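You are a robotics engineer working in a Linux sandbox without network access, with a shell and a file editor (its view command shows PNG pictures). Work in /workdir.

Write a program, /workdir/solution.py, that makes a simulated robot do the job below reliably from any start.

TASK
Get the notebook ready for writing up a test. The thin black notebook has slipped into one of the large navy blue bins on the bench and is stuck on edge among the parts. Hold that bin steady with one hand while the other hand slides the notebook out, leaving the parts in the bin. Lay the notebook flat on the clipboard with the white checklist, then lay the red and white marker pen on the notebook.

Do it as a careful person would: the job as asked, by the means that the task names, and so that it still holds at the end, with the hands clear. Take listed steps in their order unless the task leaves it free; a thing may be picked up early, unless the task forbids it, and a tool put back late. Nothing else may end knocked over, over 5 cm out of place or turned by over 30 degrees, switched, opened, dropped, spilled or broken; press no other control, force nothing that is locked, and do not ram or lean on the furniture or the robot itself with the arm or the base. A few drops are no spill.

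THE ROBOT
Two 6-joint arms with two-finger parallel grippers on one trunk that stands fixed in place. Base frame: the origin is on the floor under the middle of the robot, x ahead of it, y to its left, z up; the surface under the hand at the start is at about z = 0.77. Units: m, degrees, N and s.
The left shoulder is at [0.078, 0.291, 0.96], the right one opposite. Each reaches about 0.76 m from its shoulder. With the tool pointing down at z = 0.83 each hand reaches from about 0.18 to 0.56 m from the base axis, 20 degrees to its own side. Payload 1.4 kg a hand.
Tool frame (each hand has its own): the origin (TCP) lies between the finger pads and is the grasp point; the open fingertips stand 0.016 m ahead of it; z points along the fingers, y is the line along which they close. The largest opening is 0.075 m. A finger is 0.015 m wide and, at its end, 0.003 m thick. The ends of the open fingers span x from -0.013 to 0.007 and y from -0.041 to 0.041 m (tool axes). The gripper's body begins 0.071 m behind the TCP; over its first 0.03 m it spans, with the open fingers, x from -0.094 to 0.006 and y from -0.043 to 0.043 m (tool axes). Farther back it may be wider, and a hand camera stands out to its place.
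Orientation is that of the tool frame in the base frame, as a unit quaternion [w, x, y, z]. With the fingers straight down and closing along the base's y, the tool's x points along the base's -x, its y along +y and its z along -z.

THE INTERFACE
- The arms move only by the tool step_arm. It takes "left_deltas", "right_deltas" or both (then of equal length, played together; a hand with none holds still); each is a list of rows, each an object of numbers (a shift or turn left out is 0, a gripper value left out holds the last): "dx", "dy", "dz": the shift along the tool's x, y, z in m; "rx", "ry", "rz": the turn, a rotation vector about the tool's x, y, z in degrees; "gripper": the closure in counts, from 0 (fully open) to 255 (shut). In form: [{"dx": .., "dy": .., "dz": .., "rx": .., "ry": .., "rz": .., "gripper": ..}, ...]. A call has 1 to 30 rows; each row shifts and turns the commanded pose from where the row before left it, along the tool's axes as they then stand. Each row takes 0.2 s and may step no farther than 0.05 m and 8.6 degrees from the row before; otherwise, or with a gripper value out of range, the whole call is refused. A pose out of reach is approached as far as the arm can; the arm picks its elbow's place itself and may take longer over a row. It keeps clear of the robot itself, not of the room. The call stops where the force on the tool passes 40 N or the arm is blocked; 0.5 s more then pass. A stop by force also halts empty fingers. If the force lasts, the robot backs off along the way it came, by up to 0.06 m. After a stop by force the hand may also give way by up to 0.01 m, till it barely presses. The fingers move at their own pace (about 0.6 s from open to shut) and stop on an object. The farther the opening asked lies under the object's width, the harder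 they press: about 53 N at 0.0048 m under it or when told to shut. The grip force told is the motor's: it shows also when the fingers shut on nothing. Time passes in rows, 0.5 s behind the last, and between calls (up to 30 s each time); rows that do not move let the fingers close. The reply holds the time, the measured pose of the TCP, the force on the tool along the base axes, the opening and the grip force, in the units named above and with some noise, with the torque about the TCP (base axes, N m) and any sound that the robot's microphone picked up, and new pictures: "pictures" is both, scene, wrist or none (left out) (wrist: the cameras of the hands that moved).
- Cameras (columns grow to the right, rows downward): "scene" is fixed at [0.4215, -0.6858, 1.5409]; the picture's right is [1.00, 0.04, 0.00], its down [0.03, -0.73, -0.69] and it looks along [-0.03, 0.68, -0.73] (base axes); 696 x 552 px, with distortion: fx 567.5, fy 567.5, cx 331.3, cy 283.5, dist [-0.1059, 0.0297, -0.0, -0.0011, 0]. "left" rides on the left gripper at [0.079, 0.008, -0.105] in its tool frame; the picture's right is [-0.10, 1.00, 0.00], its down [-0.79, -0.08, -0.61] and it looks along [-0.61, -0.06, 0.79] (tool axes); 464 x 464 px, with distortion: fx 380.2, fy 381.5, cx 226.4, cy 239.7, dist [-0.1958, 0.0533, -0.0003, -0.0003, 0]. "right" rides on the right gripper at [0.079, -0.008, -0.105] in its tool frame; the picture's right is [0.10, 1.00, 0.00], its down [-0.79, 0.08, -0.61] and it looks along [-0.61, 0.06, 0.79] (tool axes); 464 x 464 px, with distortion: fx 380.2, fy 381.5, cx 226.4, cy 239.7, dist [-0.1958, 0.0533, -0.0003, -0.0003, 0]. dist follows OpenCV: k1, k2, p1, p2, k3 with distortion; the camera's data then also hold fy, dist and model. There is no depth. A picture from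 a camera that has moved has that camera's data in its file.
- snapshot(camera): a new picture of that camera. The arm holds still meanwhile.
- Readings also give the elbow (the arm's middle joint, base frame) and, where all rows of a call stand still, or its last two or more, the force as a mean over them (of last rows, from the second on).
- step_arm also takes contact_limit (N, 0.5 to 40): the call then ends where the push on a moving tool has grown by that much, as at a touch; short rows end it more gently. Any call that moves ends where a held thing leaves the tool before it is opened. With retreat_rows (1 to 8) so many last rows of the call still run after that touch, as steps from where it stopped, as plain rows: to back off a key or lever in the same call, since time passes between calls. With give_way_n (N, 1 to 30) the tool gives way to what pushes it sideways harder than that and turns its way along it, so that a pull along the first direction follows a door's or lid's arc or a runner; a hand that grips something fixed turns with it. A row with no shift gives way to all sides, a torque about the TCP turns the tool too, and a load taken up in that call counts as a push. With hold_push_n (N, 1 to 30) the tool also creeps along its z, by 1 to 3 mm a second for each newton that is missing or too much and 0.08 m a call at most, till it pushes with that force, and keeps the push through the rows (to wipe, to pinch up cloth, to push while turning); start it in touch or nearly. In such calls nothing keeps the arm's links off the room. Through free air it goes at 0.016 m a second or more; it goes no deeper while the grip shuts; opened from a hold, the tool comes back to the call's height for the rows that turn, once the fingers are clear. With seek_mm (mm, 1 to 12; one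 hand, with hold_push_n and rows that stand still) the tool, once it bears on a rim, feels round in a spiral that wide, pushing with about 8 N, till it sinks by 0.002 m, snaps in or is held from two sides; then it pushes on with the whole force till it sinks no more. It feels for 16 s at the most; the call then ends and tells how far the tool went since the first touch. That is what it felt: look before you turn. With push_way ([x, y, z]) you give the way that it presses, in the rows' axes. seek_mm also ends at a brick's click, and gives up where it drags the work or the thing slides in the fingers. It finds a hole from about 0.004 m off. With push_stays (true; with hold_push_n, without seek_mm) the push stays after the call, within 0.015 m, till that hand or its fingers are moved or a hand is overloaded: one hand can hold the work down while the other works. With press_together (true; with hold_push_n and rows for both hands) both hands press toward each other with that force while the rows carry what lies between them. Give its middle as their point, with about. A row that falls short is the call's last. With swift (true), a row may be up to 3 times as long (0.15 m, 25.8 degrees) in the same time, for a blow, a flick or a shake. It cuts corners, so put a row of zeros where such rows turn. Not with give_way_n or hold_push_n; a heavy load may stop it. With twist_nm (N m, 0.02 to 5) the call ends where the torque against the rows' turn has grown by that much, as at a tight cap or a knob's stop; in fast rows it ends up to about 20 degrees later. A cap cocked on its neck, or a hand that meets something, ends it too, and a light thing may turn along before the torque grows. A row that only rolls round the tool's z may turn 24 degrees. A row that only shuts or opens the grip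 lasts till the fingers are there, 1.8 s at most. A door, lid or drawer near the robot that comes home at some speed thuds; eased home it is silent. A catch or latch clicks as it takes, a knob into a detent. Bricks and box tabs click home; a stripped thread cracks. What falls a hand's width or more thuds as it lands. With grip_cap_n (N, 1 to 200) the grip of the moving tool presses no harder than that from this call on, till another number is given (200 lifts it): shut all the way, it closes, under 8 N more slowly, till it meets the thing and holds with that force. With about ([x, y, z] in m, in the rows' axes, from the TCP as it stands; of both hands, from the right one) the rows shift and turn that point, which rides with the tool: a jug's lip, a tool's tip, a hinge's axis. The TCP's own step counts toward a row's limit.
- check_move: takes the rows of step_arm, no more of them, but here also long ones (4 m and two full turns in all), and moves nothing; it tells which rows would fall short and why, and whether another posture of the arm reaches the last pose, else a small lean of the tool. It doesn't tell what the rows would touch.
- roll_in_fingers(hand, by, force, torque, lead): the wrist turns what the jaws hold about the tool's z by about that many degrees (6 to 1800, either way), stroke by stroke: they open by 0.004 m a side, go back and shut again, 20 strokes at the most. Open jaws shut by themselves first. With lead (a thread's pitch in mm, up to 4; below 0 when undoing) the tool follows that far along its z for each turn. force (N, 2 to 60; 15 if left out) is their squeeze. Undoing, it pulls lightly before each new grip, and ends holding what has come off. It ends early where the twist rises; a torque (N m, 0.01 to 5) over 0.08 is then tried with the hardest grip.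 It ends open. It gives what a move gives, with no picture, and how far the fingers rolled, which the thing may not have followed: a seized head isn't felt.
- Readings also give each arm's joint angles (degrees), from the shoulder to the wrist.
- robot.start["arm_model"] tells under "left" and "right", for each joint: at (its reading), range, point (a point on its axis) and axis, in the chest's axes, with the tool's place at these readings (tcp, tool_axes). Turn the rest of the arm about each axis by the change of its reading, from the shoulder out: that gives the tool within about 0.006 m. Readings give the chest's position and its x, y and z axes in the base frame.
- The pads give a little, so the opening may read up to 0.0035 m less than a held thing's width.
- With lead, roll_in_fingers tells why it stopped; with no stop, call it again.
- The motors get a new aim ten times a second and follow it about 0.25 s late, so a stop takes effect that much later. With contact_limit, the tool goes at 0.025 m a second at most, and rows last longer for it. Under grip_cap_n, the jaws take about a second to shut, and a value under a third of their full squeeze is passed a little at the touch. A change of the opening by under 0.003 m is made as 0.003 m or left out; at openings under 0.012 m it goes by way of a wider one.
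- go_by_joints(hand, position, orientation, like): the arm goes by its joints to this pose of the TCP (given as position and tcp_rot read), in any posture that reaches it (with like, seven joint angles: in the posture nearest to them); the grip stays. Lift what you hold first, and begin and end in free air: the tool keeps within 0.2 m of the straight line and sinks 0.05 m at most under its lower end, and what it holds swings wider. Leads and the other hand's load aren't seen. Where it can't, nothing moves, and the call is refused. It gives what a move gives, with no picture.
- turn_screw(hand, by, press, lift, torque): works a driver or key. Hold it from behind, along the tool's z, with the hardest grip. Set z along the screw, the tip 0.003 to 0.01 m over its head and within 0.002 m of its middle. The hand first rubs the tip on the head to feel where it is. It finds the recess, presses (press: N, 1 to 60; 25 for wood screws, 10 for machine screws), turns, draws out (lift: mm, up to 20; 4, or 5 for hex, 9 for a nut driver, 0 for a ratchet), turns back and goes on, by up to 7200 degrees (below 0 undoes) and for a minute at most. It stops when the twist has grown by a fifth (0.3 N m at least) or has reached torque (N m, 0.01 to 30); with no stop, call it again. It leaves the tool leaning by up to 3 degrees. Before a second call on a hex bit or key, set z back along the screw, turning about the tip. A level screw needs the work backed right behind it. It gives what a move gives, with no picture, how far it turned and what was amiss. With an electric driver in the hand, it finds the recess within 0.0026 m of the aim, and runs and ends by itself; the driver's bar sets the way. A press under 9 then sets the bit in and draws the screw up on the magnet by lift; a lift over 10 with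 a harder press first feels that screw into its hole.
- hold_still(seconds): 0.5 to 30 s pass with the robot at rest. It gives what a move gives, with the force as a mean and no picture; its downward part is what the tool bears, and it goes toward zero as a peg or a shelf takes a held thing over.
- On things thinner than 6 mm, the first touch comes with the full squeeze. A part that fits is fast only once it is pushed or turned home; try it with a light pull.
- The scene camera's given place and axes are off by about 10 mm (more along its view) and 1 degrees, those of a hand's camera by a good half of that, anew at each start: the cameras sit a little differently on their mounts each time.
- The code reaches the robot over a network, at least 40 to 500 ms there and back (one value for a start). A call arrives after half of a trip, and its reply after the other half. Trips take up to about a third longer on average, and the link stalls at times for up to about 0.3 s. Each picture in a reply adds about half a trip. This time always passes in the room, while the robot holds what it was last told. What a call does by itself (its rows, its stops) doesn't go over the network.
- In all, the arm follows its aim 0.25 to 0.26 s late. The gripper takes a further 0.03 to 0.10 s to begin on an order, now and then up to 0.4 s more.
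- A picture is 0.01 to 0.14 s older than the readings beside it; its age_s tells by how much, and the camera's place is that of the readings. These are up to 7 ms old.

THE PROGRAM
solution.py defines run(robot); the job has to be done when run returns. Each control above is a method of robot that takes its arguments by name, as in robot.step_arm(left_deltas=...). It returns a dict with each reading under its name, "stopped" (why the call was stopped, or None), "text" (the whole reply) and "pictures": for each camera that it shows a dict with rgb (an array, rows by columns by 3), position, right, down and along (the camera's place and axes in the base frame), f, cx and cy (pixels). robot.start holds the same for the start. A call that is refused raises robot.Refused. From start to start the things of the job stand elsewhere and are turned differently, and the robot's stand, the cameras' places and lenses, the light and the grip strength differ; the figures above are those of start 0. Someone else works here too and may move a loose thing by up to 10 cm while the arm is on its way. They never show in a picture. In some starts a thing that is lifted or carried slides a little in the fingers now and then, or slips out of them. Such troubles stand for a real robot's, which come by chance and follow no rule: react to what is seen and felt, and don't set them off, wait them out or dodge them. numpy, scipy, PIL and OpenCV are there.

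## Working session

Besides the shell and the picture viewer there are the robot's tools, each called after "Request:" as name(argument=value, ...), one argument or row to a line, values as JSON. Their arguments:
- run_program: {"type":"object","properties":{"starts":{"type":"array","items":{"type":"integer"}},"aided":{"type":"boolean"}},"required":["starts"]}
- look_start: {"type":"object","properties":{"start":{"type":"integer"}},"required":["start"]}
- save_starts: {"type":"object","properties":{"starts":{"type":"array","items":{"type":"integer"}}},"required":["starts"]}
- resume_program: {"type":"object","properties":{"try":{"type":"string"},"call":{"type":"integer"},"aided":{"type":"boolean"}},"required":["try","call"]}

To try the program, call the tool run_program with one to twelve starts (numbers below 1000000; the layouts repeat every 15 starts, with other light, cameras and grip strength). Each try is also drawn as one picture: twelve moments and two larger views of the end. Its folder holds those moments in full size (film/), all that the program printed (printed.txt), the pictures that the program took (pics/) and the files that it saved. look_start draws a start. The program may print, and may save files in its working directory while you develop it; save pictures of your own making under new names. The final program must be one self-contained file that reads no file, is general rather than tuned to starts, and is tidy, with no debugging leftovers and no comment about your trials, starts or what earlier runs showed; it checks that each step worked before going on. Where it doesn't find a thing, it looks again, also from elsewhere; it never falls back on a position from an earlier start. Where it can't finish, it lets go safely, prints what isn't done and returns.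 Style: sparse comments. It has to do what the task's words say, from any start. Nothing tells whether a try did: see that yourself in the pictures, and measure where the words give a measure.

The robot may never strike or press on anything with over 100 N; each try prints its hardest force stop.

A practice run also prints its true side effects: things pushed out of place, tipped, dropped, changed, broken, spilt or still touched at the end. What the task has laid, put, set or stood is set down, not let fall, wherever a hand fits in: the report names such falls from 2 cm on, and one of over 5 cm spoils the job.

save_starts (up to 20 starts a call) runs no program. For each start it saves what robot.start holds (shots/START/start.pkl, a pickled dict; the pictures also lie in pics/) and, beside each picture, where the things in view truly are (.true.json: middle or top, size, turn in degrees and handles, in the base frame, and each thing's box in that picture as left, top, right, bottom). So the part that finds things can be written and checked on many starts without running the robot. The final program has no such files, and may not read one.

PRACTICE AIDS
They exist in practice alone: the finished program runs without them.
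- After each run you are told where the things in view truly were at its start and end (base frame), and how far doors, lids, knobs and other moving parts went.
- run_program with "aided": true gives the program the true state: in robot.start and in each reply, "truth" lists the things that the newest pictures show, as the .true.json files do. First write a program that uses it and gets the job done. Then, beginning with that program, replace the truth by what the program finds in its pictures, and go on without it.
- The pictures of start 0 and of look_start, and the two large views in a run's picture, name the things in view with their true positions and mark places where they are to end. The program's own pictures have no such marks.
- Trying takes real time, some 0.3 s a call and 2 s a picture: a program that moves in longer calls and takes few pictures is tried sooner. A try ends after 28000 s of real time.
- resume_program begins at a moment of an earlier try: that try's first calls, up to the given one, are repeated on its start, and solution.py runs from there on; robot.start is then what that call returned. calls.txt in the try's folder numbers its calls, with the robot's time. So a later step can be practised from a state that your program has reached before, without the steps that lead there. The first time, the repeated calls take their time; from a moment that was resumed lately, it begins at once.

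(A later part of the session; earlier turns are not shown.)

View /workdir/v/a.png

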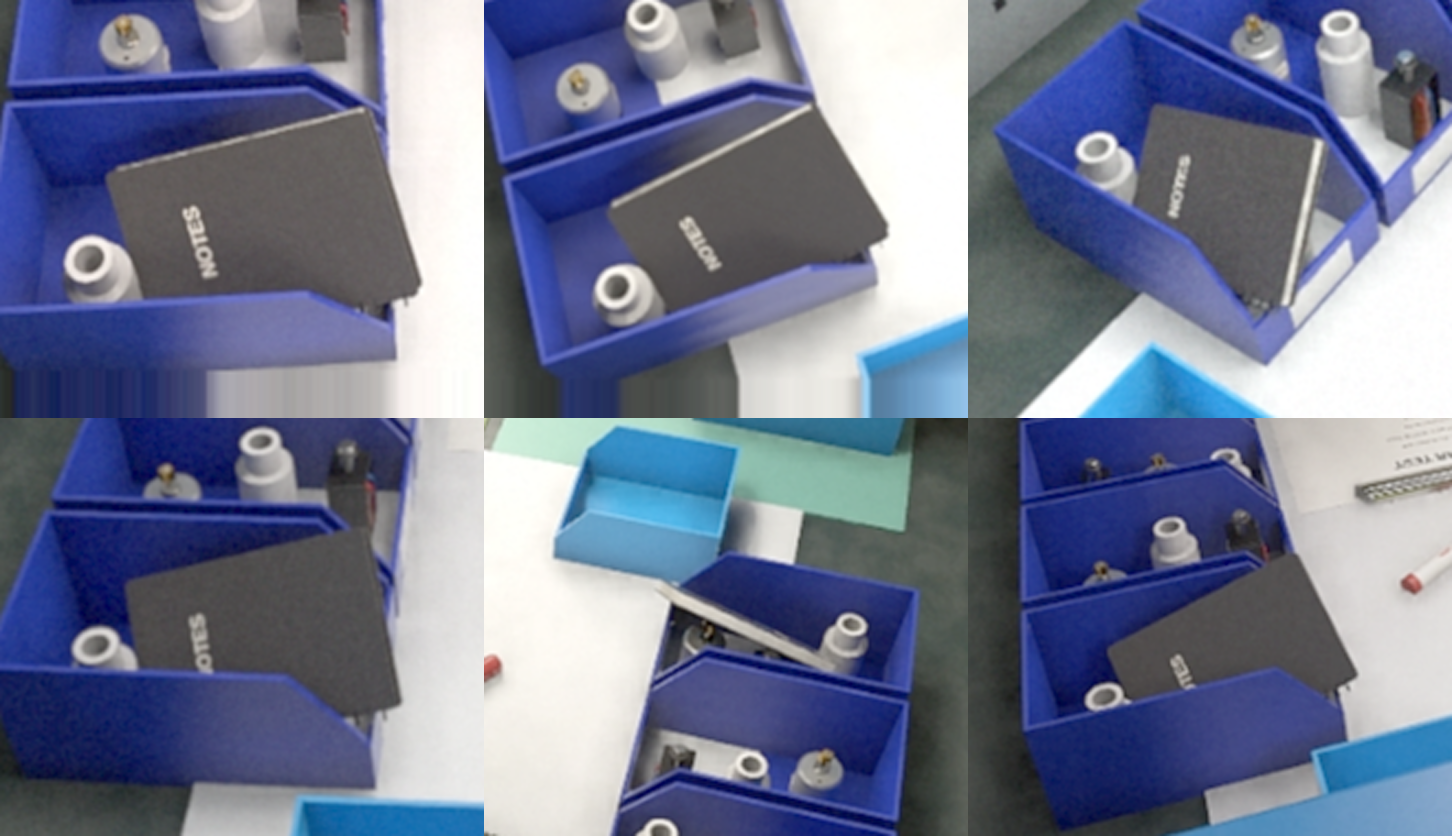

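View /workdir/v/b.png

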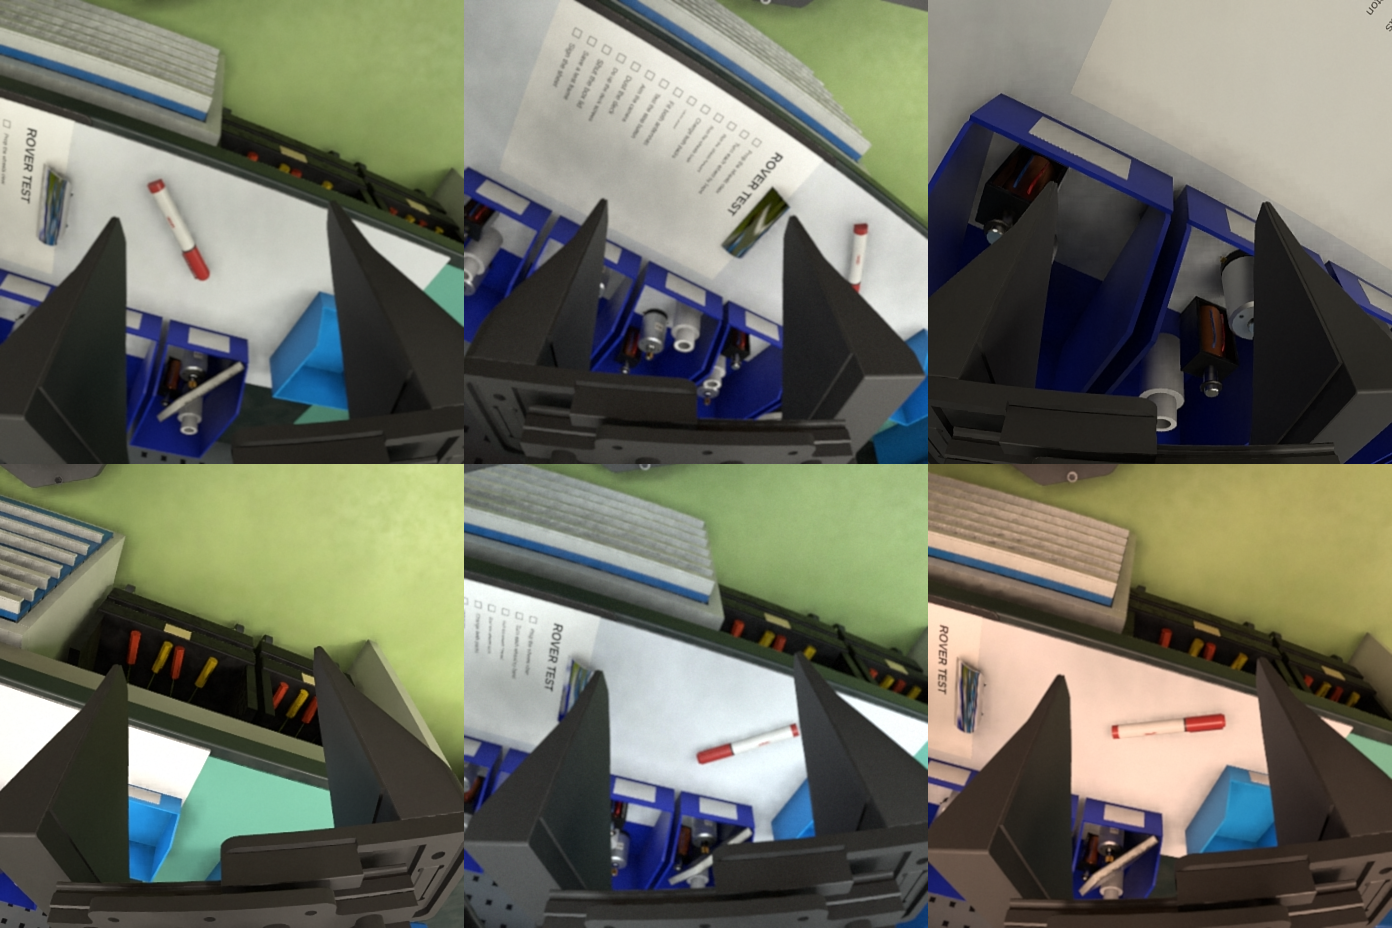

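```bash
mkdir -p /workdir/dev; cd /workdir; cat > dev/kin.py <<'E'
import numpy as np, pickle
from scipy.spatial.transform import Rotation as Rot
from scipy.optimize import least_squares
def unit(v): v=np.asarray(v,float); return v/np.linalg.norm(v)
class Arm:
    def __init__(s,start,hand):
        m=start['arm_model'][hand]; k=[0,1,3,4,5,6]
        A=np.array(start['chest axes']).T; c=np.array(start['chest position'])
        s.at=np.radians(np.array(m['at'])[k]); s.rng=np.radians(np.array(m['range'])[k])
        s.pt=np.array(m['point'])[k]@A.T+c; s.ax=np.array([unit(a) for a in np.array(m['axis'])[k]@A.T])
        s.p0=A@m['tcp']+c; s.R0=Rot.from_matrix(A@np.array(m['tool_axes']).T).as_matrix()
    def fk(s,q,full=False):
        R=np.eye(3); t=np.zeros(3); P=[];Ax=[]
        for i in range(6):
            P.append(R@s.pt[i]+t); Ax.append(R@s.ax[i])
            r=Rot.from_rotvec(s.ax[i]*(q[i]-s.at[i])).as_matrix()
            t=t+R@(s.pt[i]-r@s.pt[i]); R=R@r
        if full: return R@s.p0+t,R@s.R0,np.array(P),np.array(Ax)
        return R@s.p0+t,R@s.R0
    def ik(s,p,R,q0=None):
        q=s.at.copy() if q0 is None else np.array(q0)
        for it in range(80):
            pp,RR,P,Ax=s.fk(q,True)
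            e=np.r_[p-pp,0.2*Rot.from_matrix(R@RR.T).as_rotvec()]
            if np.linalg.norm(e)<1e-4: break
            J=np.vstack([np.cross(Ax,pp-P).T,0.2*Ax.T])
            d=J.T@np.linalg.solve(J@J.T+1e-4*np.eye(6),e)
            q=np.clip(q+d*min(1,0.3/np.abs(d).max()),s.rng[:,0],s.rng[:,1])
        return q,np.linalg.norm(e)
def frame(z,y):
    z=unit(z); y=unit(y-np.dot(y,z)*z); return np.c_[np.cross(y,z),y,z]
def hp(h,p):
    h,p=np.radians([h,p]); return np.array([np.cos(h)*np.cos(p),np.sin(h)*np.cos(p),-np.sin(p)])
def start(s): return pickle.load(open(f'/workdir/shots/{s}/start.pkl','rb'))
E
cat > dev/t1.py <<'E'
from kin import *
np.set_printoptions(precision=3,suppress=True,linewidth=150)
d=start(0); L=Arm(d,'left'); Rr=Arm(d,'right')
for s in (3,14):
    e=start(s)
    for h,A in (('left',L),('right',Rr)):
        q=np.radians(np.array(e[h+'_joint angles'])[[0,1,3,4,5,6]]); print(s,h,np.degrees(q),A.fk(q)[0],e[h+'_position'])
c=np.array([.687,.088,.836]); n=unit([.52,.48,.707]); x=unit([-.11,-.783,.612]); y=np.cross(n,x)
for name,A in (('left',L),('right',Rr)):
  for ang in (-20,0,20,40,60,75,90):
    a=np.radians(ang); z=np.cos(a)*y-np.sin(a)*x
    p=c+0.03*x-0.055*y
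    for sg in (1,-1):
        R=frame(z,sg*n); q,e=A.ik(p,R); print(name,ang,sg,z,np.degrees(q),round(e,4),'xtool',R[:,0])
U=hp(-26,0); V=hp(64,0); b=np.array([.714,.065,0])
for u in (-0.08,-0.04,0):
  for pit in (30,45,60,75):
    p=b+u*U+0.056*V+[0,0,.86]
    R=frame(hp(-26,pit),V); q,e=L.ik(p,R); print('left wall',u,pit,np.degrees(q),round(e,4))
E
cd dev; python3 t1.py
```

```text
3 left [28.  11.1 82.  86.9 89.5 27.8] [0.297 0.149 1.026] [0.297, 0.1493, 1.0256]
3 right [ 0.3 26.8 93.2 59.6 90.4 -0.3] [ 0.399 -0.3    0.885] [0.3988, -0.2997, 0.8847]
14 left [-35.3   4.6  90.3  84.8  90.6 -35.2] [0.253 0.47  1.022] [0.2532, 0.47, 1.0219]
14 right [28.7 12.4 80.5 87.2 90.4 28.4] [ 0.301 -0.146  1.025] [0.3006, -0.1459, 1.0251]
left -20 1 [ 0.758 -0.64  -0.124] [ 17.124  49.708 104.955 -56.95   67.167 -48.424] 0.0 xtool [ 0.393  0.6   -0.697]
left -20 -1 [ 0.758 -0.64  -0.124] [  9.708  63.204  95.038 -59.996  59.818 118.   ] 0.0444 xtool [-0.393 -0.6    0.697]
left 0 1 [ 0.847 -0.396 -0.354] [ 22.9    44.672  98.992 -32.895  87.999 -49.857] 0.0 xtool [ 0.11   0.783 -0.612]
left 0 -1 [ 0.847 -0.396 -0.354] [ 14.363  50.997 103.074 -42.977  80.02  118.   ] 0.0324 xtool [-0.11  -0.783  0.612]
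left 20 1 [ 0.834 -0.104 -0.542] [ 27.71   48.157  81.491  -5.061 107.19  -45.764] 0.0 xtool [-0.187  0.871 -0.454]
left 20 -1 [ 0.834 -0.104 -0.542] [ 20.071  44.403  99.971 -20.858 100.852 118.   ] 0.0423 xtool [ 0.187 -0.871  0.454]
left 40 1 [ 0.72   0.2   -0.665] [ 30.773  64.887  43.097  34.207 122.696 -36.315] 0.0 xtool [-0.46   0.854 -0.241]
left 40 -1 [ 0.72   0.2   -0.665] [ 25.341  45.914  84.691   9.02  119.261 118.   ] 0.0742 xtool [ 0.46  -0.854  0.241]
left 60 1 [ 0.519  0.48  -0.707] [ 32.042  77.174  19.189  61.922 132.53  -26.032] 0.049 xtool [-0.679  0.734  0.001]
left 60 -1 [ 0.519  0.48  -0.707] [ 28.97   60.377  49.309  52.827 132.177 118.   ] 0.1318 xtool [ 0.679 -0.734 -0.001]
left 75 1 [ 0.326  0.654 -0.683] [ 32.223  78.219  19.189  73.384 137.086 -17.713] 0.0954 xtool [-0.79   0.585  0.184]
left 75 -1 [ 0.326  0.654 -0.683] [ 30.662  72.668  25.117  79.817 139.08  118.   ] 0.1769 xtool [ 0.79  -0.585 -0.184]
left 90 1 [ 0.11   0.783 -0.612] [ 31.883  79.381  19.189  80.067 138.814  -7.799] 0.1344 xtool [-0.847  0.396  0.354]
left 90 -1 [ 0.11   0.783 -0.612] [ 32.17   74.103  27.182  80.854 147.943 118.   ] 0.1964 xtool [ 0.847 -0.396 -0.354]
right -20 1 [ 0.758 -0.64  -0.124] [ 46.821  94.41    5.426  22.853 171.823  78.578] 0.0333 xtool [ 0.393  0.6   -0.697]
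right -20 -1 [ 0.758 -0.64  -0.124] [  47.896   93.484   21.211    0.165  169.891 -110.12 ] 0.0849 xtool [-0.393 -0.6    0.697]
right 0 1 [ 0.847 -0.396 -0.354] [ 43.969  86.87    9.131  38.295 150.414  89.944] 0.0129 xtool [ 0.11   0.783 -0.612]
right 0 -1 [ 0.847 -0.396 -0.354] [ 47.571  87.206  21.387  23.32  150.766 -91.694] 0.0553 xtool [-0.11  -0.783  0.612]
right 20 1 [ 0.834 -0.104 -0.542] [ 39.287  71.879  33.633  27.584 127.472  86.924] 0.0 xtool [-0.187  0.871 -0.454]
right 20 -1 [ 0.834 -0.104 -0.542] [ 45.605  83.827  19.189  31.187 130.978 -89.324] 0.0257 xtool [ 0.187 -0.871  0.454]
right 40 1 [ 0.72   0.2   -0.665] [ 33.449  68.94   36.967  27.175 103.269  83.267] 0.0 xtool [-0.46   0.854 -0.241]
right 40 -1 [ 0.72   0.2   -0.665] [ 41.78   82.757  13.782  37.975 109.193 -90.846] 0.0013 xtool [ 0.46  -0.854  0.241]
right 60 1 [ 0.519  0.48  -0.707] [27.814 84.202  6.959 44.154 79.607 79.569] 0.0067 xtool [-0.679  0.734  0.001]
right 60 -1 [ 0.519  0.48  -0.707] [ 36.333  69.844  35.523  29.821  85.429 -94.531] 0.0 xtool [ 0.679 -0.734 -0.001]
right 75 1 [ 0.326  0.654 -0.683] [24.488 88.289  2.    47.091 63.409 77.289] 0.0264 xtool [-0.79   0.585  0.184]
right 75 -1 [ 0.326  0.654 -0.683] [ 31.871  73.529  26.763  37.385  67.439 -98.282] 0.0001 xtool [ 0.79  -0.585 -0.184]
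right 90 1 [ 0.11   0.783 -0.612] [22.075 81.301 20.564 38.98  48.355 74.848] 0.0522 xtool [-0.847  0.396  0.354]
right 90 -1 [ 0.11   0.783 -0.612] [  27.779   77.824   19.189   44.56    50.287 -103.024] 0.0135 xtool [ 0.847 -0.396 -0.354]
left wall -0.08 30 [ 10.93   48.665  82.27  -10.054  76.996  -7.666] 0.0
left wall -0.08 45 [ 11.909  56.635  57.045  22.193  80.094 -10.06 ] 0.0
left wall -0.08 60 [ 12.911  71.129  23.988  53.605  83.541 -11.242] 0.0188
left wall -0.08 75 [ 13.839  72.085  21.659  65.418  86.9   -11.653] 0.0655
left wall -0.04 30 [12.023 57.59  65.251 -2.084 77.934 -7.092] 0.0
left wall -0.04 45 [12.874 78.719 13.756 43.057 80.779 -9.333] 0.0011
left wall -0.04 60 [ 13.756  72.995  22.468  50.667  84.002 -10.345] 0.0474
left wall -0.04 75 [ 14.568  73.667  20.193  62.405  87.088 -10.904] 0.0933
left wall 0 30 [12.971 70.818 39.273 10.56  78.75  -6.597] 0.0
left wall 0 45 [13.751 81.073 11.934 38.844 81.586 -8.32 ] 0.031
left wall 0 60 [14.5   75.223 20.136 47.987 84.416 -9.545] 0.0762
left wall 0 75 [ 15.213  75.011  19.189  58.909  87.243 -10.208] 0.1207
```

```bash
cd /workdir; cat > solution.py <<'E'
import numpy as np, pickle
from scipy.spatial.transform import Rotation as Rot
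np.set_printoptions(precision=4,suppress=True,linewidth=170)
def unit(v): v=np.asarray(v,float); return v/np.linalg.norm(v)
def frame(z,y):
    z=unit(z); y=unit(y-np.dot(y,z)*z); return np.c_[np.cross(y,z),y,z]
def hp(h,p):
    h,p=np.radians([h,p]); return np.array([np.cos(h)*np.cos(p),np.sin(h)*np.cos(p),-np.sin(p)])
def pose(r,h):
    q=r[h+'_tcp_rot']; return np.array(r[h+'_position']),Rot.from_quat([*q[1:],q[0]]).as_matrix()
def run(robot):
    log=[robot.start]
    cmd={h:pose(robot.start,h) for h in('left','right')}
    def go(h,p,R,pics='wrist',step=0.03,**kw):
        p0,R0=cmd[h]; p=np.array(p,float); rv=Rot.from_matrix(R0.T@R).as_rotvec()
        n=int(max(1,np.ceil(np.linalg.norm(p-p0)/step),np.ceil(np.degrees(np.linalg.norm(rv))/7)))
        rows=[]
        for i in range(n):
            Ri=R0@Rot.from_rotvec(rv*i/n).as_matrix(); d=Ri.T@(p-p0)/n; w=np.degrees(rv/n)
            rows.append(dict(zip(('dx','dy','dz','rx','ry','rz'),map(float,[*d,*w]))))
        r=robot.step_arm(**{h+'_deltas':rows},pictures=pics,**kw); cmd[h]=(p,R); log.append(r)
        pm,Rm=pose(r,h)
        print(h,p,'err',pm-p,np.degrees(Rot.from_matrix(Rm@R.T).as_rotvec()),r['stopped'],r[h+'_contact_force'],r[h+'_joint angles'],r['time_s'])
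        return r
    r=go('left',*cmd['left'],pics='none'); print(r['text']); print(r.keys())
    go('left',*cmd['left'],pics='none')
    Y=lambda h:hp(h+90,0)
    go('right',[.28,-.22,1.0],frame(hp(0,90),Y(0)))
    go('left',[.42,.16,1.03],frame(hp(0,90),Y(-20)))
    go('left',*cmd['left'],pics='none')
    go('left',*cmd['left'],pics='none')
    go('left',[.50,.16,0.95],frame(hp(0,90),Y(-26)))
    go('left',[.52,.16,0.88],frame(hp(-26,75),Y(-26)))
    go('left',[.50,.30,0.98],frame(hp(0,90),Y(-50)))
    n=unit([.52,.48,.707]); y=unit([.847,-.396,-.354])
    go('left',np.array([.624,.117,.862])-0.12*y,frame(y,n),pics='both')
    go('left',np.array([.624,.117,.862])-0.05*y,frame(y,n),pics='both')
    go('left',[.35,.3,1.0],frame(hp(0,90),Y(0)))
    go('right',[.42,-.08,1.0],frame(hp(0,90),Y(30)))
    go('right',[.50,-.04,.97],frame(hp(30,75),Y(30)),pics='both')
    z=unit([.519,.48,-.707])
    go('right',np.array([.635,.08,.88])-0.10*z,frame(z,-n),pics='both')
    go('right',np.array([.635,.08,.88])-0.06*z,frame(z,-n),pics='both')
    go('right',[.35,-.1,1.0],frame(hp(0,90),Y(0)))
    pickle.dump(log,open('log.pkl','wb'))
E
```

```text
(no output)
```

Request:
run_program(
  starts=[4],
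  aided=true,
)

```text
start 4: the program ran to its end; ended at 36 s after 17 calls; force stops 0; side effects: log book doesn't lie flat; picture: runs/002_start4/film.png
truly, at the start (base frame, m): large navy bin middle [0.714, 0.065, 0.82], turned -116.0 degrees; notebook middle [0.687, 0.088, 0.836], turned -98.0 degrees; clipboard middle [0.355, -0.168, 0.779], turned -26.0 degrees; marker pen middle [0.424, 0.115, 0.779], turned 20.0 degrees; small motor middle [0.502, -0.233, 0.811], turned -116.0 degrees; nylon bush middle [0.56, -0.111, 0.811], turned -116.0 degrees; small solenoid middle [0.433, -0.377, 0.811], turned -116.0 degrees; small solenoid middle [0.552, -0.255, 0.811], turned -116.0 degrees; large navy bin middle [0.552, -0.273, 0.82], turned -116.0 degrees; small motor middle [0.6, -0.155, 0.811], turned -116.0 degrees; small solenoid middle [0.595, -0.038, 0.811], turned -116.0 degrees; nylon bush middle [0.489, -0.387, 0.811], turned -116.0 degrees; small motor middle [0.654, 0.084, 0.811], turned -116.0 degrees; large navy bin middle [0.606, -0.161, 0.82], turned -116.0 degrees; large navy bin middle [0.498, -0.386, 0.82], turned -116.0 degrees; nylon bush middle [0.598, -0.287, 0.811], turned -116.0 degrees
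truly, at the end (base frame, m): large navy bin middle [0.714, 0.065, 0.82], turned -116.0 degrees; notebook middle [0.687, 0.088, 0.836], turned -98.0 degrees; clipboard middle [0.355, -0.168, 0.779], turned -26.0 degrees; marker pen middle [0.424, 0.115, 0.779], turned 20.0 degrees; small motor middle [0.502, -0.233, 0.811], turned -116.0 degrees; nylon bush middle [0.56, -0.111, 0.811], turned -116.0 degrees; small solenoid middle [0.433, -0.377, 0.811], turned -116.0 degrees; small solenoid middle [0.552, -0.255, 0.811], turned -116.0 degrees; large navy bin middle [0.552, -0.273, 0.82], turned -116.0 degrees; small motor middle [0.6, -0.155, 0.811], turned -116.0 degrees; small solenoid middle [0.595, -0.038, 0.811], turned -116.0 degrees; nylon bush middle [0.489, -0.387, 0.811], turned -116.0 degrees; large navy bin middle [0.606, -0.161, 0.82], turned -116.0 degrees; large navy bin middle [0.498, -0.386, 0.82], turned -116.0 degrees; nylon bush middle [0.598, -0.287, 0.811], turned -116.0 degrees; small solenoid middle [0.645, -0.189, 0.811], turned -116.0 degrees
joints allow a turn about the tool's z of", 'chest position', 'chest axes', 'truth', 'pictures'])
left [0.2931 0.1582 1.0255] err [0.0001 0.0001 0.    ] [0. 0. 0.] None [-0.2, -0.6, -0.2] [26.9, 9.4, 0.0, 84.0, 86.5, 89.5, 26.8] 1.9
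right [ 0.28 -0.22  1.  ] err [ 0.0006 -0.0002 -0.0008] [-0.2292  0.2292  0.    ] None [1.1, 0.6, 0.2] [16.9, 1.2, 0.0, 99.0, 80.0, 90.2, 16.9] 3.6
left [0.42 0.16 1.03] err [-0.0966 -0.0012 -0.0042] [-0.7587 -0.3329 14.6125] None [-4.8, 1.5, -2.1] [25.1, 15.4, 0.0, 76.5, 87.4, 89.6, 19.7] 5.0
left [0.42 0.16 1.03] err [-0.0959 -0.0011 -0.0044] [-0.6456 -0.3529 14.727 ] None [-3.5, 1.4, -2.3] [25.0, 15.5, 0.0, 76.4, 87.4, 89.6, 19.7] 6.2
left [0.42 0.16 1.03] err [-0.0959 -0.0011 -0.0044] [-0.6456 -0.3529 14.727 ] None [-4.6, 1.4, -3.1] [25.0, 15.5, 0.0, 76.4, 87.4, 89.6, 19.7] 7.2
left [0.5  0.16 0.95] err [-0.0968  0.0188 -0.0046] [-0.448   0.1034 14.8639] None [-6.9, 2.1, -1.9] [18.4, 30.8, 0.0, 73.2, 76.0, 89.6, 7.3] 8.8
left [0.52 0.16 0.88] err [-0.0974  0.0196 -0.008 ] [-0.7418  0.5152 14.7751] None [3.1, -1.9, 0.8] [18.0, 23.8, 0.0, 99.9, 41.6, 90.9, 6.8] 10.4
left [0.5  0.3  0.98] err [-0.133   0.0114 -0.0104] [-0.7357  0.5966 14.6151] None [-0.3, -1.4, -3.0] [2.1, 16.1, 0.0, 88.5, 75.9, 89.3, -33.4] 12.7
left [0.5223 0.1645 0.9045] err [-0.0961  0.0223 -0.0036] [-0.9492 -0.0814 14.6064] None [0.1, -0.4, 2.5] [28.5, 4.0, 0.0, 156.1, -48.9, 106.6, -41.8] 15.8
left [0.5816 0.1368 0.8797] err [-0.096   0.0402 -0.0056] [-0.5338  0.2475 14.8274] None [-4.2, 1.0, 2.8] [25.1, 20.6, 0.0, 143.8, -52.9, 103.7, -43.3] 17.6
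left [0.35 0.3  1.  ] err [-0.1279 -0.0231 -0.0107] [ 0.1149  0.3448 14.1362] None [-0.6, -1.1, -1.4] [3.4, -14.4, 0.0, 115.0, 79.7, 90.0, 17.4] 21.5
right [ 0.42 -0.08  1.  ] err [-0.0466 -0.0487  0.0008] [  0.6002  -0.909  -10.5284] None [-4.5, -3.4, -2.1] [27.6, 29.2, 0.0, 62.7, 86.9, 90.0, 8.1] 23.5
right [ 0.5  -0.04  0.97] err [-0.0452 -0.0602  0.0023] [ 0.2739  0.0136 -9.9774] None [-9.8, -4.2, -3.6] [26.8, 35.5, 0.0, 58.9, 70.6, 91.5, 6.5] 25.3
right [0.5831 0.032  0.9507] err [-0.0305 -0.0759 -0.0057] [ -0.0892   0.0688 -10.0274] None [4.8, 2.9, 0.7] [31.8, 27.9, 0.0, 93.8, 13.4, 89.4, -90.6] 29.4
right [0.6039 0.0512 0.9224] err [-0.03   -0.082  -0.0001] [  0.0233  -0.0482 -10.1886] None [-5.6, -2.9, -0.8] [31.8, 34.7, 0.0, 88.7, 11.5, 89.5, -90.6] 30.9
right [ 0.35 -0.1   1.  ] err [-0.0475 -0.0333 -0.0053] [-0.2294 -0.2294 -9.4036] None [6.2, 3.8, 2.6] [29.3, 12.2, 0.0, 87.7, 80.1, 90.3, 38.7] 36.0
```

```bash
cd /workdir; ls runs/002_start4 runs/002_start4/pics | head -40; head -30 runs/002_start4/printed.txt | cut -c1-600; cat runs/002_start4/calls.txt | cut -c1-200 | head -8; python3 -c "
import pickle
L=pickle.load(open('runs/002_start4/log.pkl','rb'))
print(L[4]['text'].split('chest position')[0][:300]); print({k:v for k,v in L[4].items() if k not in ('text','truth','pictures') and 'left' not in k and 'right' not in k}); print(L[4]['text'][-700:])
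"
```

```text
runs/002_start4:
calls.txt
film
film.png
log.pkl
pics
printed.txt
solution.py

runs/002_start4/pics:
000_left.json
000_left.png
000_right.json
000_right.png
000_scene.json
000_scene.png
003_right.json
003_right.png
004_left.json
004_left.png
008_left.json
008_left.png
009_left.json
009_left.png
011_left.json
011_left.png
012_left.json
012_left.png
012_scene.json
012_scene.png
013_left.json
013_left.png
013_scene.json
013_scene.png
014_left.json
014_left.png
015_right.json
015_right.png
017_right.json
017_right.png
left [0.2931 0.1582 1.0255] err [0.0001 0.0002 0.    ] [0. 0. 0.] None [0.4, 0.4, 0.0] [26.9, 9.4, 0.0, 84.0, 86.5, 89.5, 26.8] 0.9
time_s: 0.9
left_position: [0.2932, 0.1584, 1.0255]
left_tcp_rot: [-0.001, 0.001, 1.0, -0.004]
left_contact_force: [0.4, 0.4, 0.0]
left_mean force: [0.4, 0.03, -0.19]
left_ft_torque: [-0.01, -0.02, 0.0]
left_grip_width: 0.075
left_grip_force: 0.0
left_joint angles: [26.9, 9.4, 0.0, 84.0, 86.5, 89.5, 26.8]
left_elbow: [0.1158, 0.2709, 1.22]
right_position: [0.2495, -0.112, 1.0254]
right_tcp_rot: [0.003, -0.001, 1.0, 0.001]
right_contact_force: [0.4, 0.8, 0.0]
right_mean force: [0.26, -0.45, 0.05]
right_ft_torque: [0.0, -0.02, 0.04]
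right_grip_width: 0.075
right_grip_force: 0.0
right_joint angles: [38.9, 6.6, 0.0, 87.2, 85.9, 90.1, 38.8]
right_elbow: [0.0992, -0.2682, 1.222]
left joints allow a turn about the tool's z of: [150.0, -90.0]
chest position: [0.0, 0.0001, 0.96]
chest axes: [[1.0, 0.0, 0.0], [0.0, 1.0, 0.0], [0.0, 0.0, 1.0]]
dict_keys(['stopped', 'text', 'time_s', 'left_position', 'left_tcp_rot', 'left_contact_force', 'left_mean force', 'left_ft_torque', 'left_grip_width', 'left_grip_force', 'left_joint angles', 'left_elbow', 'right_position', 'right_tcp_rot', 'right_contact_force', 'right_mean force', 'right_ft_torque', 'right_grip_width', 'right_grip_force', 'right_joint angles', 'right_elbow', "left joints allow a turn about the tool's z of", 'chest position', 'chest axes', 'truth', 'pictures'])
left [0.2931 0.1582 1.0255] err [0.0001 0.0001 0.    ] [0. 0. 0.] None [-0.2, -0.6, -0.2] [26.9, 9.4, 0.0, 84.0, 86.5, 89.5, 26.8] 1.9
right [ 0.28 -0.22  1.  ] err [ 0.0006 -0.0002 -0.0008] [-0.2292  0.2292  0.    ] None [1.1, 0.6, 0.2] [16.9, 1.2, 0.0, 99.0, 80.0, 90.2, 16.9] 3.6
left [0.42 0.16 1.03] err [-0.0966 -0.0012 -0.0042] [-0.7587 -0.3329 14.6125] None [-4.8, 1.5, -2.1] [25.1, 15.4, 0.0, 76.5, 87.4, 89.6, 19.7] 5.0
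left [0.42 0.16 1.03] err [-0.0959 -0.0011 -0.0044] [-0.6456 -0.3529 14.727 ] None [-3.5, 1.4, -2.3] [25.0, 15.5, 0.0, 76.4, 87.4, 89.6, 19.7] 6.2
left [0.42 0.16 1.03] err [-0.0959 -0.0011 -0.0044] [-0.6456 -0.3529 14.727 ] None [-4.6, 1.4, -3.1] [25.0, 15.5, 0.0, 76.4, 87.4, 89.6, 19.7] 7.2
left [0.5  0.16 0.95] err [-0.0968  0.0188 -0.0046] [-0.448   0.1034 14.8639] None [-6.9, 2.1, -1.9] [18.4, 30.8, 0.0, 73.2, 76.0, 89.6, 7.3] 8.8
1 0.9 s step_arm
2 1.9 s step_arm
3 3.6 s step_arm
4 5.0 s step_arm
5 6.2 s step_arm
6 7.2 s step_arm
7 8.8 s step_arm
8 10.4 s step_arm
time_s: 5.0
left_position: [0.3234, 0.1588, 1.0258]
left_tcp_rot: [0.004, 0.047, 0.999, -0.006]
left_contact_force: [-4.8, 1.5, -2.1]
left_ft_torque: [0.0, 0.0, 0.08]
left_grip_width: 0.075
left_grip_force: 0.0
left_joint angles: [25.1, 15.4, 0.0, 76.5, 87.4, 89.6, 19.7]
left_elbow: [0.1422, 0.2622,
{'stopped': None, 'time_s': 5.0, 'chest position': [0.0, 0.0001, 0.96], 'chest axes': [[1.0, 0.0, 0.0], [0.0, 1.0, 0.0], [0.0, 0.0, 1.0]]}
les: [25.1, 15.4, 0.0, 76.5, 87.4, 89.6, 19.7]
left_elbow: [0.1422, 0.2622, 1.2139]
left hand out of reach, approached as far as the arm can: row 2 (row 2: joint 4 at its end (1 is at the shoulder); short by 0.018 m and 3.0 degrees)
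right_position: [0.2807, -0.2203, 0.9992]
right_tcp_rot: [-0.002, 0.0, 1.0, -0.003]
right_contact_force: [0.8, 1.6, 1.1]
right_ft_torque: [-0.07, 0.03, -0.04]
right_grip_width: 0.075
right_grip_force: 0.0
right_joint angles: [16.9, 1.2, 0.0, 99.0, 80.0, 90.2, 16.9]
right_elbow: [0.0849, -0.2929, 1.224]
left joints allow a turn about the tool's z of: [140.0, -100.0]
chest position: [0.0, 0.0001, 0.96]
chest axes: [[1.0, 0.0, 0.0], [0.0, 1.0, 0.0], [0.0, 0.0, 1.0]]
```

```bash
cd /workdir; cat > dev/explore_head.py <<'E'
np.set_printoptions(precision=4,suppress=True,linewidth=170)
def pose(r,h):
    q=r[h+'_tcp_rot']; return np.array(r[h+'_position']),Rot.from_quat([*q[1:],q[0]]).as_matrix()
class X:
    def __init__(s,robot):
        s.robot=robot; s.log=[robot.start]; s.cmd={h:pose(robot.start,h) for h in('left','right')}
        s.arm={h:Arm(robot.start,h) for h in s.cmd}; s.q={h:s.arm[h].at.copy() for h in s.cmd}
    def go(s,h,p,R,pics='wrist',step=0.03,line=False,grip=None,**kw):
        A=s.arm[h]; p=np.array(p,float); q0=s.q[h]; q1,e=A.ik(p,R,q0)
        if e>1e-3: q1,e=A.ik(p,R,A.at)
        if e>1e-3: print('UNREACH',p,np.degrees(q1),e); return
        p0,R0=s.cmd[h]; rv=Rot.from_matrix(R0.T@R).as_rotvec()
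        for n in range(1,90):
            if line: W=[(p0+(p-p0)*i/n,R0@Rot.from_rotvec(rv*i/n).as_matrix()) for i in range(n+1)]
            else: W=[(p0,R0)]+[A.fk(q0+(q1-q0)*i/n) for i in range(1,n)]+[(p,R)]
            D=np.array([np.r_[a[1].T@(b[0]-a[0]),np.degrees(Rot.from_matrix(a[1].T@b[1]).as_rotvec())] for a,b in zip(W,W[1:])])
            if np.linalg.norm(D[:,:3],axis=1).max()<=step and np.linalg.norm(D[:,3:],axis=1).max()<7: break
        rows=[dict(zip(('dx','dy','dz','rx','ry','rz'),map(float,d))) for d in D]
        if grip is not None: rows[0]['gripper']=grip
        while len(rows)>30:
            s.robot.step_arm(**{h+'_deltas':rows[:30]}); rows=rows[30:]
        r=s.robot.step_arm(**{h+'_deltas':rows},pictures=pics,**kw); s.cmd[h]=(p,R); s.q[h]=q1; r['cmd']=dict(s.cmd); s.log.append(r)
        pm,Rm=pose(r,h)
        print(len(s.log)-1,h,p,'err',pm-p,np.degrees(Rot.from_matrix(Rm@R.T).as_rotvec()).round(1),r['stopped'],r[h+'_contact_force'],r[h+'_joint angles'],r[h+'_grip_width'],r['time_s'],[l for l in r['text'].split('\n') if 'reach' in l or 'sound' in l])
        return r
    def save(s): pickle.dump(s.log,open('log.pkl','wb'))
Y=lambda h:hp(h+90,0)
E
cat > dev/e1.py <<'E'
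def run(robot):
    x=X(robot); go=x.go
    go('right',[.28,-.22,1.0],frame(hp(0,90),Y(0)))
    go('left',[.40,.16,0.98],frame(hp(0,90),Y(-20)))
    go('left',[.47,.17,1.03],frame(hp(-20,72),Y(-20)))
    go('left',[.49,.17,0.90],frame(hp(0,90),Y(-26)))
    go('left',[.52,.16,0.88],frame(hp(-26,75),Y(-26)))
    go('left',[.50,.30,0.92],frame(hp(0,90),Y(-50)))
    go('left',[.50,.20,0.94],frame(hp(0,70),Y(-26)))
    n=unit([.52,.48,.707]); y=unit([.847,-.396,-.354])
    go('left',np.array([.624,.117,.862])-0.12*y,frame(y,n),pics='both')
    go('left',np.array([.624,.117,.862])-0.05*y,frame(y,n),pics='both',line=True)
    go('left',np.array([.624,.117,.862])-0.12*y+[0,0,.05],frame(y,n),line=True)
    go('left',[.35,.3,1.0],frame(hp(0,90),Y(0)))
    go('right',[.38,-.10,0.98],frame(hp(0,90),Y(30)))
    go('right',[.50,-.04,.95],frame(hp(30,70),Y(30)),pics='both')
    z=unit([.519,.48,-.707])
    go('right',np.array([.635,.08,.88])-0.11*z,frame(z,-n),pics='both')
    go('right',np.array([.635,.08,.88])-0.07*z,frame(z,-n),pics='both',line=True)
    go('right',[.35,-.1,1.0],frame(hp(0,90),Y(0)))
    go('right',[.25,-.15,.93],frame(hp(0,90),Y(-26)))
    x.save()
E
cat dev/kin.py dev/explore_head.py dev/e1.py | grep -v "^def start" > solution.py
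cat > dev/sheet.py <<'E'
import pickle,sys,cv2,numpy as np
def sheet(ims,out='/workdir/v/a.png',cols=3,scale=1):
    h=max(i.shape[0] for i in ims); w=max(i.shape[1] for i in ims)
    ims=[cv2.copyMakeBorder(i,0,h-i.shape[0],0,w-i.shape[1],0) for i in ims]
    while len(ims)%cols: ims.append(np.zeros_like(ims[0]))
    S=np.vstack([np.hstack(ims[i:i+cols]) for i in range(0,len(ims),cols)])
    cv2.imwrite(out,cv2.resize(S,None,fx=scale,fy=scale,interpolation=cv2.INTER_AREA if scale<1 else cv2.INTER_CUBIC))
if __name__=='__main__':
    L=pickle.load(open(sys.argv[1]+'/log.pkl','rb')); ims=[]
    for a in sys.argv[4:]:
        i=int(a[:-1]); c={'l':'left','r':'right','s':'scene'}[a[-1]]
        im=L[i]['pictures'][c]['rgb'][:,:,::-1]; im=(255*(im/255.)**0.75).astype(np.uint8); cv2.putText(im,a,(5,20),0,.7,(0,0,255),2); ims.append(im)
    sheet(ims,cols=int(sys.argv[2]),scale=float(sys.argv[3]))
E
```

```text
(no output)
```

Request:
run_program(
  starts=[4],
)

```text
start 4: the program ran to its end; ended at 42 s after 17 calls; force stops 0; side effects: log book doesn't lie flat; picture: runs/003_start4/film.png
truly, at the start (base frame, m): large navy bin middle [0.714, 0.065, 0.82], turned -116.0 degrees; notebook middle [0.687, 0.088, 0.836], turned -98.0 degrees; clipboard middle [0.355, -0.168, 0.779], turned -26.0 degrees; marker pen middle [0.424, 0.115, 0.779], turned 20.0 degrees; small motor middle [0.502, -0.233, 0.811], turned -116.0 degrees; nylon bush middle [0.56, -0.111, 0.811], turned -116.0 degrees; small solenoid middle [0.433, -0.377, 0.811], turned -116.0 degrees; small solenoid middle [0.552, -0.255, 0.811], turned -116.0 degrees; large navy bin middle [0.552, -0.273, 0.82], turned -116.0 degrees; small motor middle [0.6, -0.155, 0.811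], turned -116.0 degrees; small solenoid middle [0.595, -0.038, 0.811], turned -116.0 degrees; nylon bush middle [0.489, -0.387, 0.811], turned -116.0 degrees; small motor middle [0.654, 0.084, 0.811], turned -116.0 degrees; large navy bin middle [0.606, -0.161, 0.82], turned -116.0 degrees; large navy bin middle [0.498, -0.386, 0.82], turned -116.0 degrees; nylon bush middle [0.598, -0.287, 0.811], turned -116.0 degrees
truly, at the end (base frame, m): large navy bin middle [0.714, 0.065, 0.82], turned -116.0 degrees; notebook middle [0.687, 0.088, 0.836], turned -98.0 degrees; clipboard middle [0.355, -0.168, 0.779], turned -26.0 degrees; marker pen middle [0.424, 0.115, 0.779], turned 20.0 degrees; small motor middle [0.502, -0.233, 0.811], turned -116.0 degrees; small solenoid middle [0.433, -0.377, 0.811], turned -116.0 degrees; nylon bush middle [0.56, -0.111, 0.811], turned -116.0 degrees; small solenoid middle [0.552, -0.255, 0.811], turned -116.0 degrees; nylon bush middle [0.489, -0.387, 0.811], turned -116.0 degrees; large navy bin middle [0.552, -0.273, 0.82], turned -116.0 degrees; wooden strip middle [0.23, -0.48, 0.775], turned -116.0 degrees; small motor middle [0.6, -0.155, 0.811], turned -116.0 degrees; large navy bin middle [0.498, -0.386, 0.82], turned -116.0 degrees; wide sky blue bin middle [0.657, 0.281, 0.805], turned -116.0 degrees; small solenoid middle [0.595, -0.038, 0.811], turned -116.0 degrees; large navy bin middle [0.606, -0.161, 0.82], turned -116.0 degrees
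truly, parts that move: top workshop drawer slides from 0 (shut) to 400 (open) mm: 0 at the start, 0 to 0 on the way, 0 at the end
, 1.2, 0.0, 99.2, 79.9, 90.2, 17.1] 0.075 1.5 []
2 left [0.4  0.16 0.98] err [-0.0048 -0.0013  0.0025] [-0.1  0.   0.2] None [-10.6, 2.7, -4.0] [22.4, 31.6, 0.0, 63.5, 84.9, 89.9, 2.7] 0.075 3.4 []
3 left [0.47 0.17 1.03] err [-0.0018 -0.0007  0.0006] [0.3 0.2 0.2] None [-11.0, 2.6, -6.8] [17.8, 32.5, 0.0, 50.3, 79.5, 89.6, -2.0] 0.075 5.1 []
4 left [0.49 0.17 0.9 ] err [-0.0014 -0.0017  0.0026] [-0.3 -0.2  0.1] None [-2.9, 0.3, -1.0] [17.8, 57.1, 0.0, 37.6, 85.1, 89.7, -8.1] 0.075 7.1 []
5 left [0.52 0.16 0.88] err [-0.0009 -0.0002 -0.0055] [0.3 0.8 0.1] None [5.7, -1.7, 0.0] [17.0, 46.9, 0.0, 61.8, 57.3, 87.9, -8.5] 0.075 8.6 []
6 left [0.5  0.3  0.92] err [-0.0012 -0.0014  0.0023] [-0.4 -0.1  0.1] None [-7.8, 0.3, -1.5] [4.2, 48.3, 0.0, 49.3, 82.3, 89.6, -45.7] 0.075 10.8 []
7 left [0.5  0.2  0.94] err [ 0.0006 -0.0007 -0.0047] [-0.1  0.8 -0.5] None [9.5, -1.9, 1.0] [15.6, 33.2, 0.0, 71.7, 56.5, 94.8, -10.2] 0.075 12.9 []
8 left [0.5223 0.1645 0.9045] err [-0.0005 -0.0001 -0.0064] [0.2 0.9 0.5] None [2.4, -0.8, 1.1] [18.5, 19.1, 0.0, 135.6, -42.9, 84.3, -51.1] 0.075 16.2 []
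9 left [0.5816 0.1368 0.8797] err [-0.0019 -0.0001  0.0042] [-0.2 -0.6  0.1] None [-6.4, 1.9, 1.2] [19.4, 32.1, 0.0, 120.5, -42.5, 84.8, -51.0] 0.075 17.9 []
10 left [0.5223 0.1645 0.9545] err [ 0.0016 -0.0011  0.0013] [-0.3 -0.2  0.3] None [4.6, -2.4, -1.8] [18.4, 9.8, 0.0, 131.4, -30.7, 84.1, -51.1] 0.075 19.9 []
11 left [0.35 0.3  1.  ] err [-0.0022 -0.0028  0.0014] [-0.3 -0.2 -0.8] None [-1.8, 0.4, -0.5] [0.4, 13.2, 0.0, 84.9, 81.7, 89.6, -0.4] 0.075 23.9 []
12 right [ 0.38 -0.1   0.98] err [ 0.0004 -0.0028  0.0028] [ 0.3 -0.4 -0.6] None [-7.6, -5.2, -4.6] [31.3, 34.7, 0.0, 58.5, 86.3, 89.9, 1.9] 0.075 26.0 []
13 right [ 0.5  -0.04  0.95] err [-0.0017  0.0011  0.0041] [ 0.2 -0.2 -0.1] None [-10.8, -5.5, -4.0] [30.8, 51.2, 0.0, 36.5, 72.0, 90.2, 0.8] 0.075 28.0 []
14 right [0.5779 0.0272 0.9578] err [ 0.0007 -0.0032 -0.0103] [-0.5  0.9 -0.8] None [-1.3, -1.2, -0.6] [34.7, 40.3, 0.0, 72.9, 23.1, 84.7, -95.2] 0.075 32.2 []
15 right [0.5987 0.0464 0.9295] err [ 0.0003 -0.0031  0.0023] [ 0.1 -0.1 -0.2] None [-5.3, -5.6, 0.4] [35.0, 47.4, 0.0, 64.9, 23.0, 84.7, -95.2] 0.075 33.7 []
16 right [ 0.35 -0.1   1.  ] err [-0.0009  0.0026 -0.0041] [-0.1  0.7  0.5] None [4.2, 3.3, 0.6] [31.2, 28.1, 0.0, 65.9, 86.7, 89.7, 30.8] 0.075 39.1 []
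17 right [ 0.25 -0.15  0.93] err [-0.0011  0.0023  0.0009] [-0.2  0.3  0.5] None [0.0, -0.6, -0.2] [30.2, -0.1, 0.0, 116.0, 64.4, 90.0, 55.7] 0.075 41.4 []
```

```bash
cd /workdir; python3 dev/sheet.py runs/003_start4 4 0.85 2l 3l 4l 5l 6l 8l 9l 10l 12r 13r 15r 17r; cp v/a.png v/b.png; python3 dev/sheet.py runs/003_start4 2 1 9s 15s
```

```text
(no output)
```

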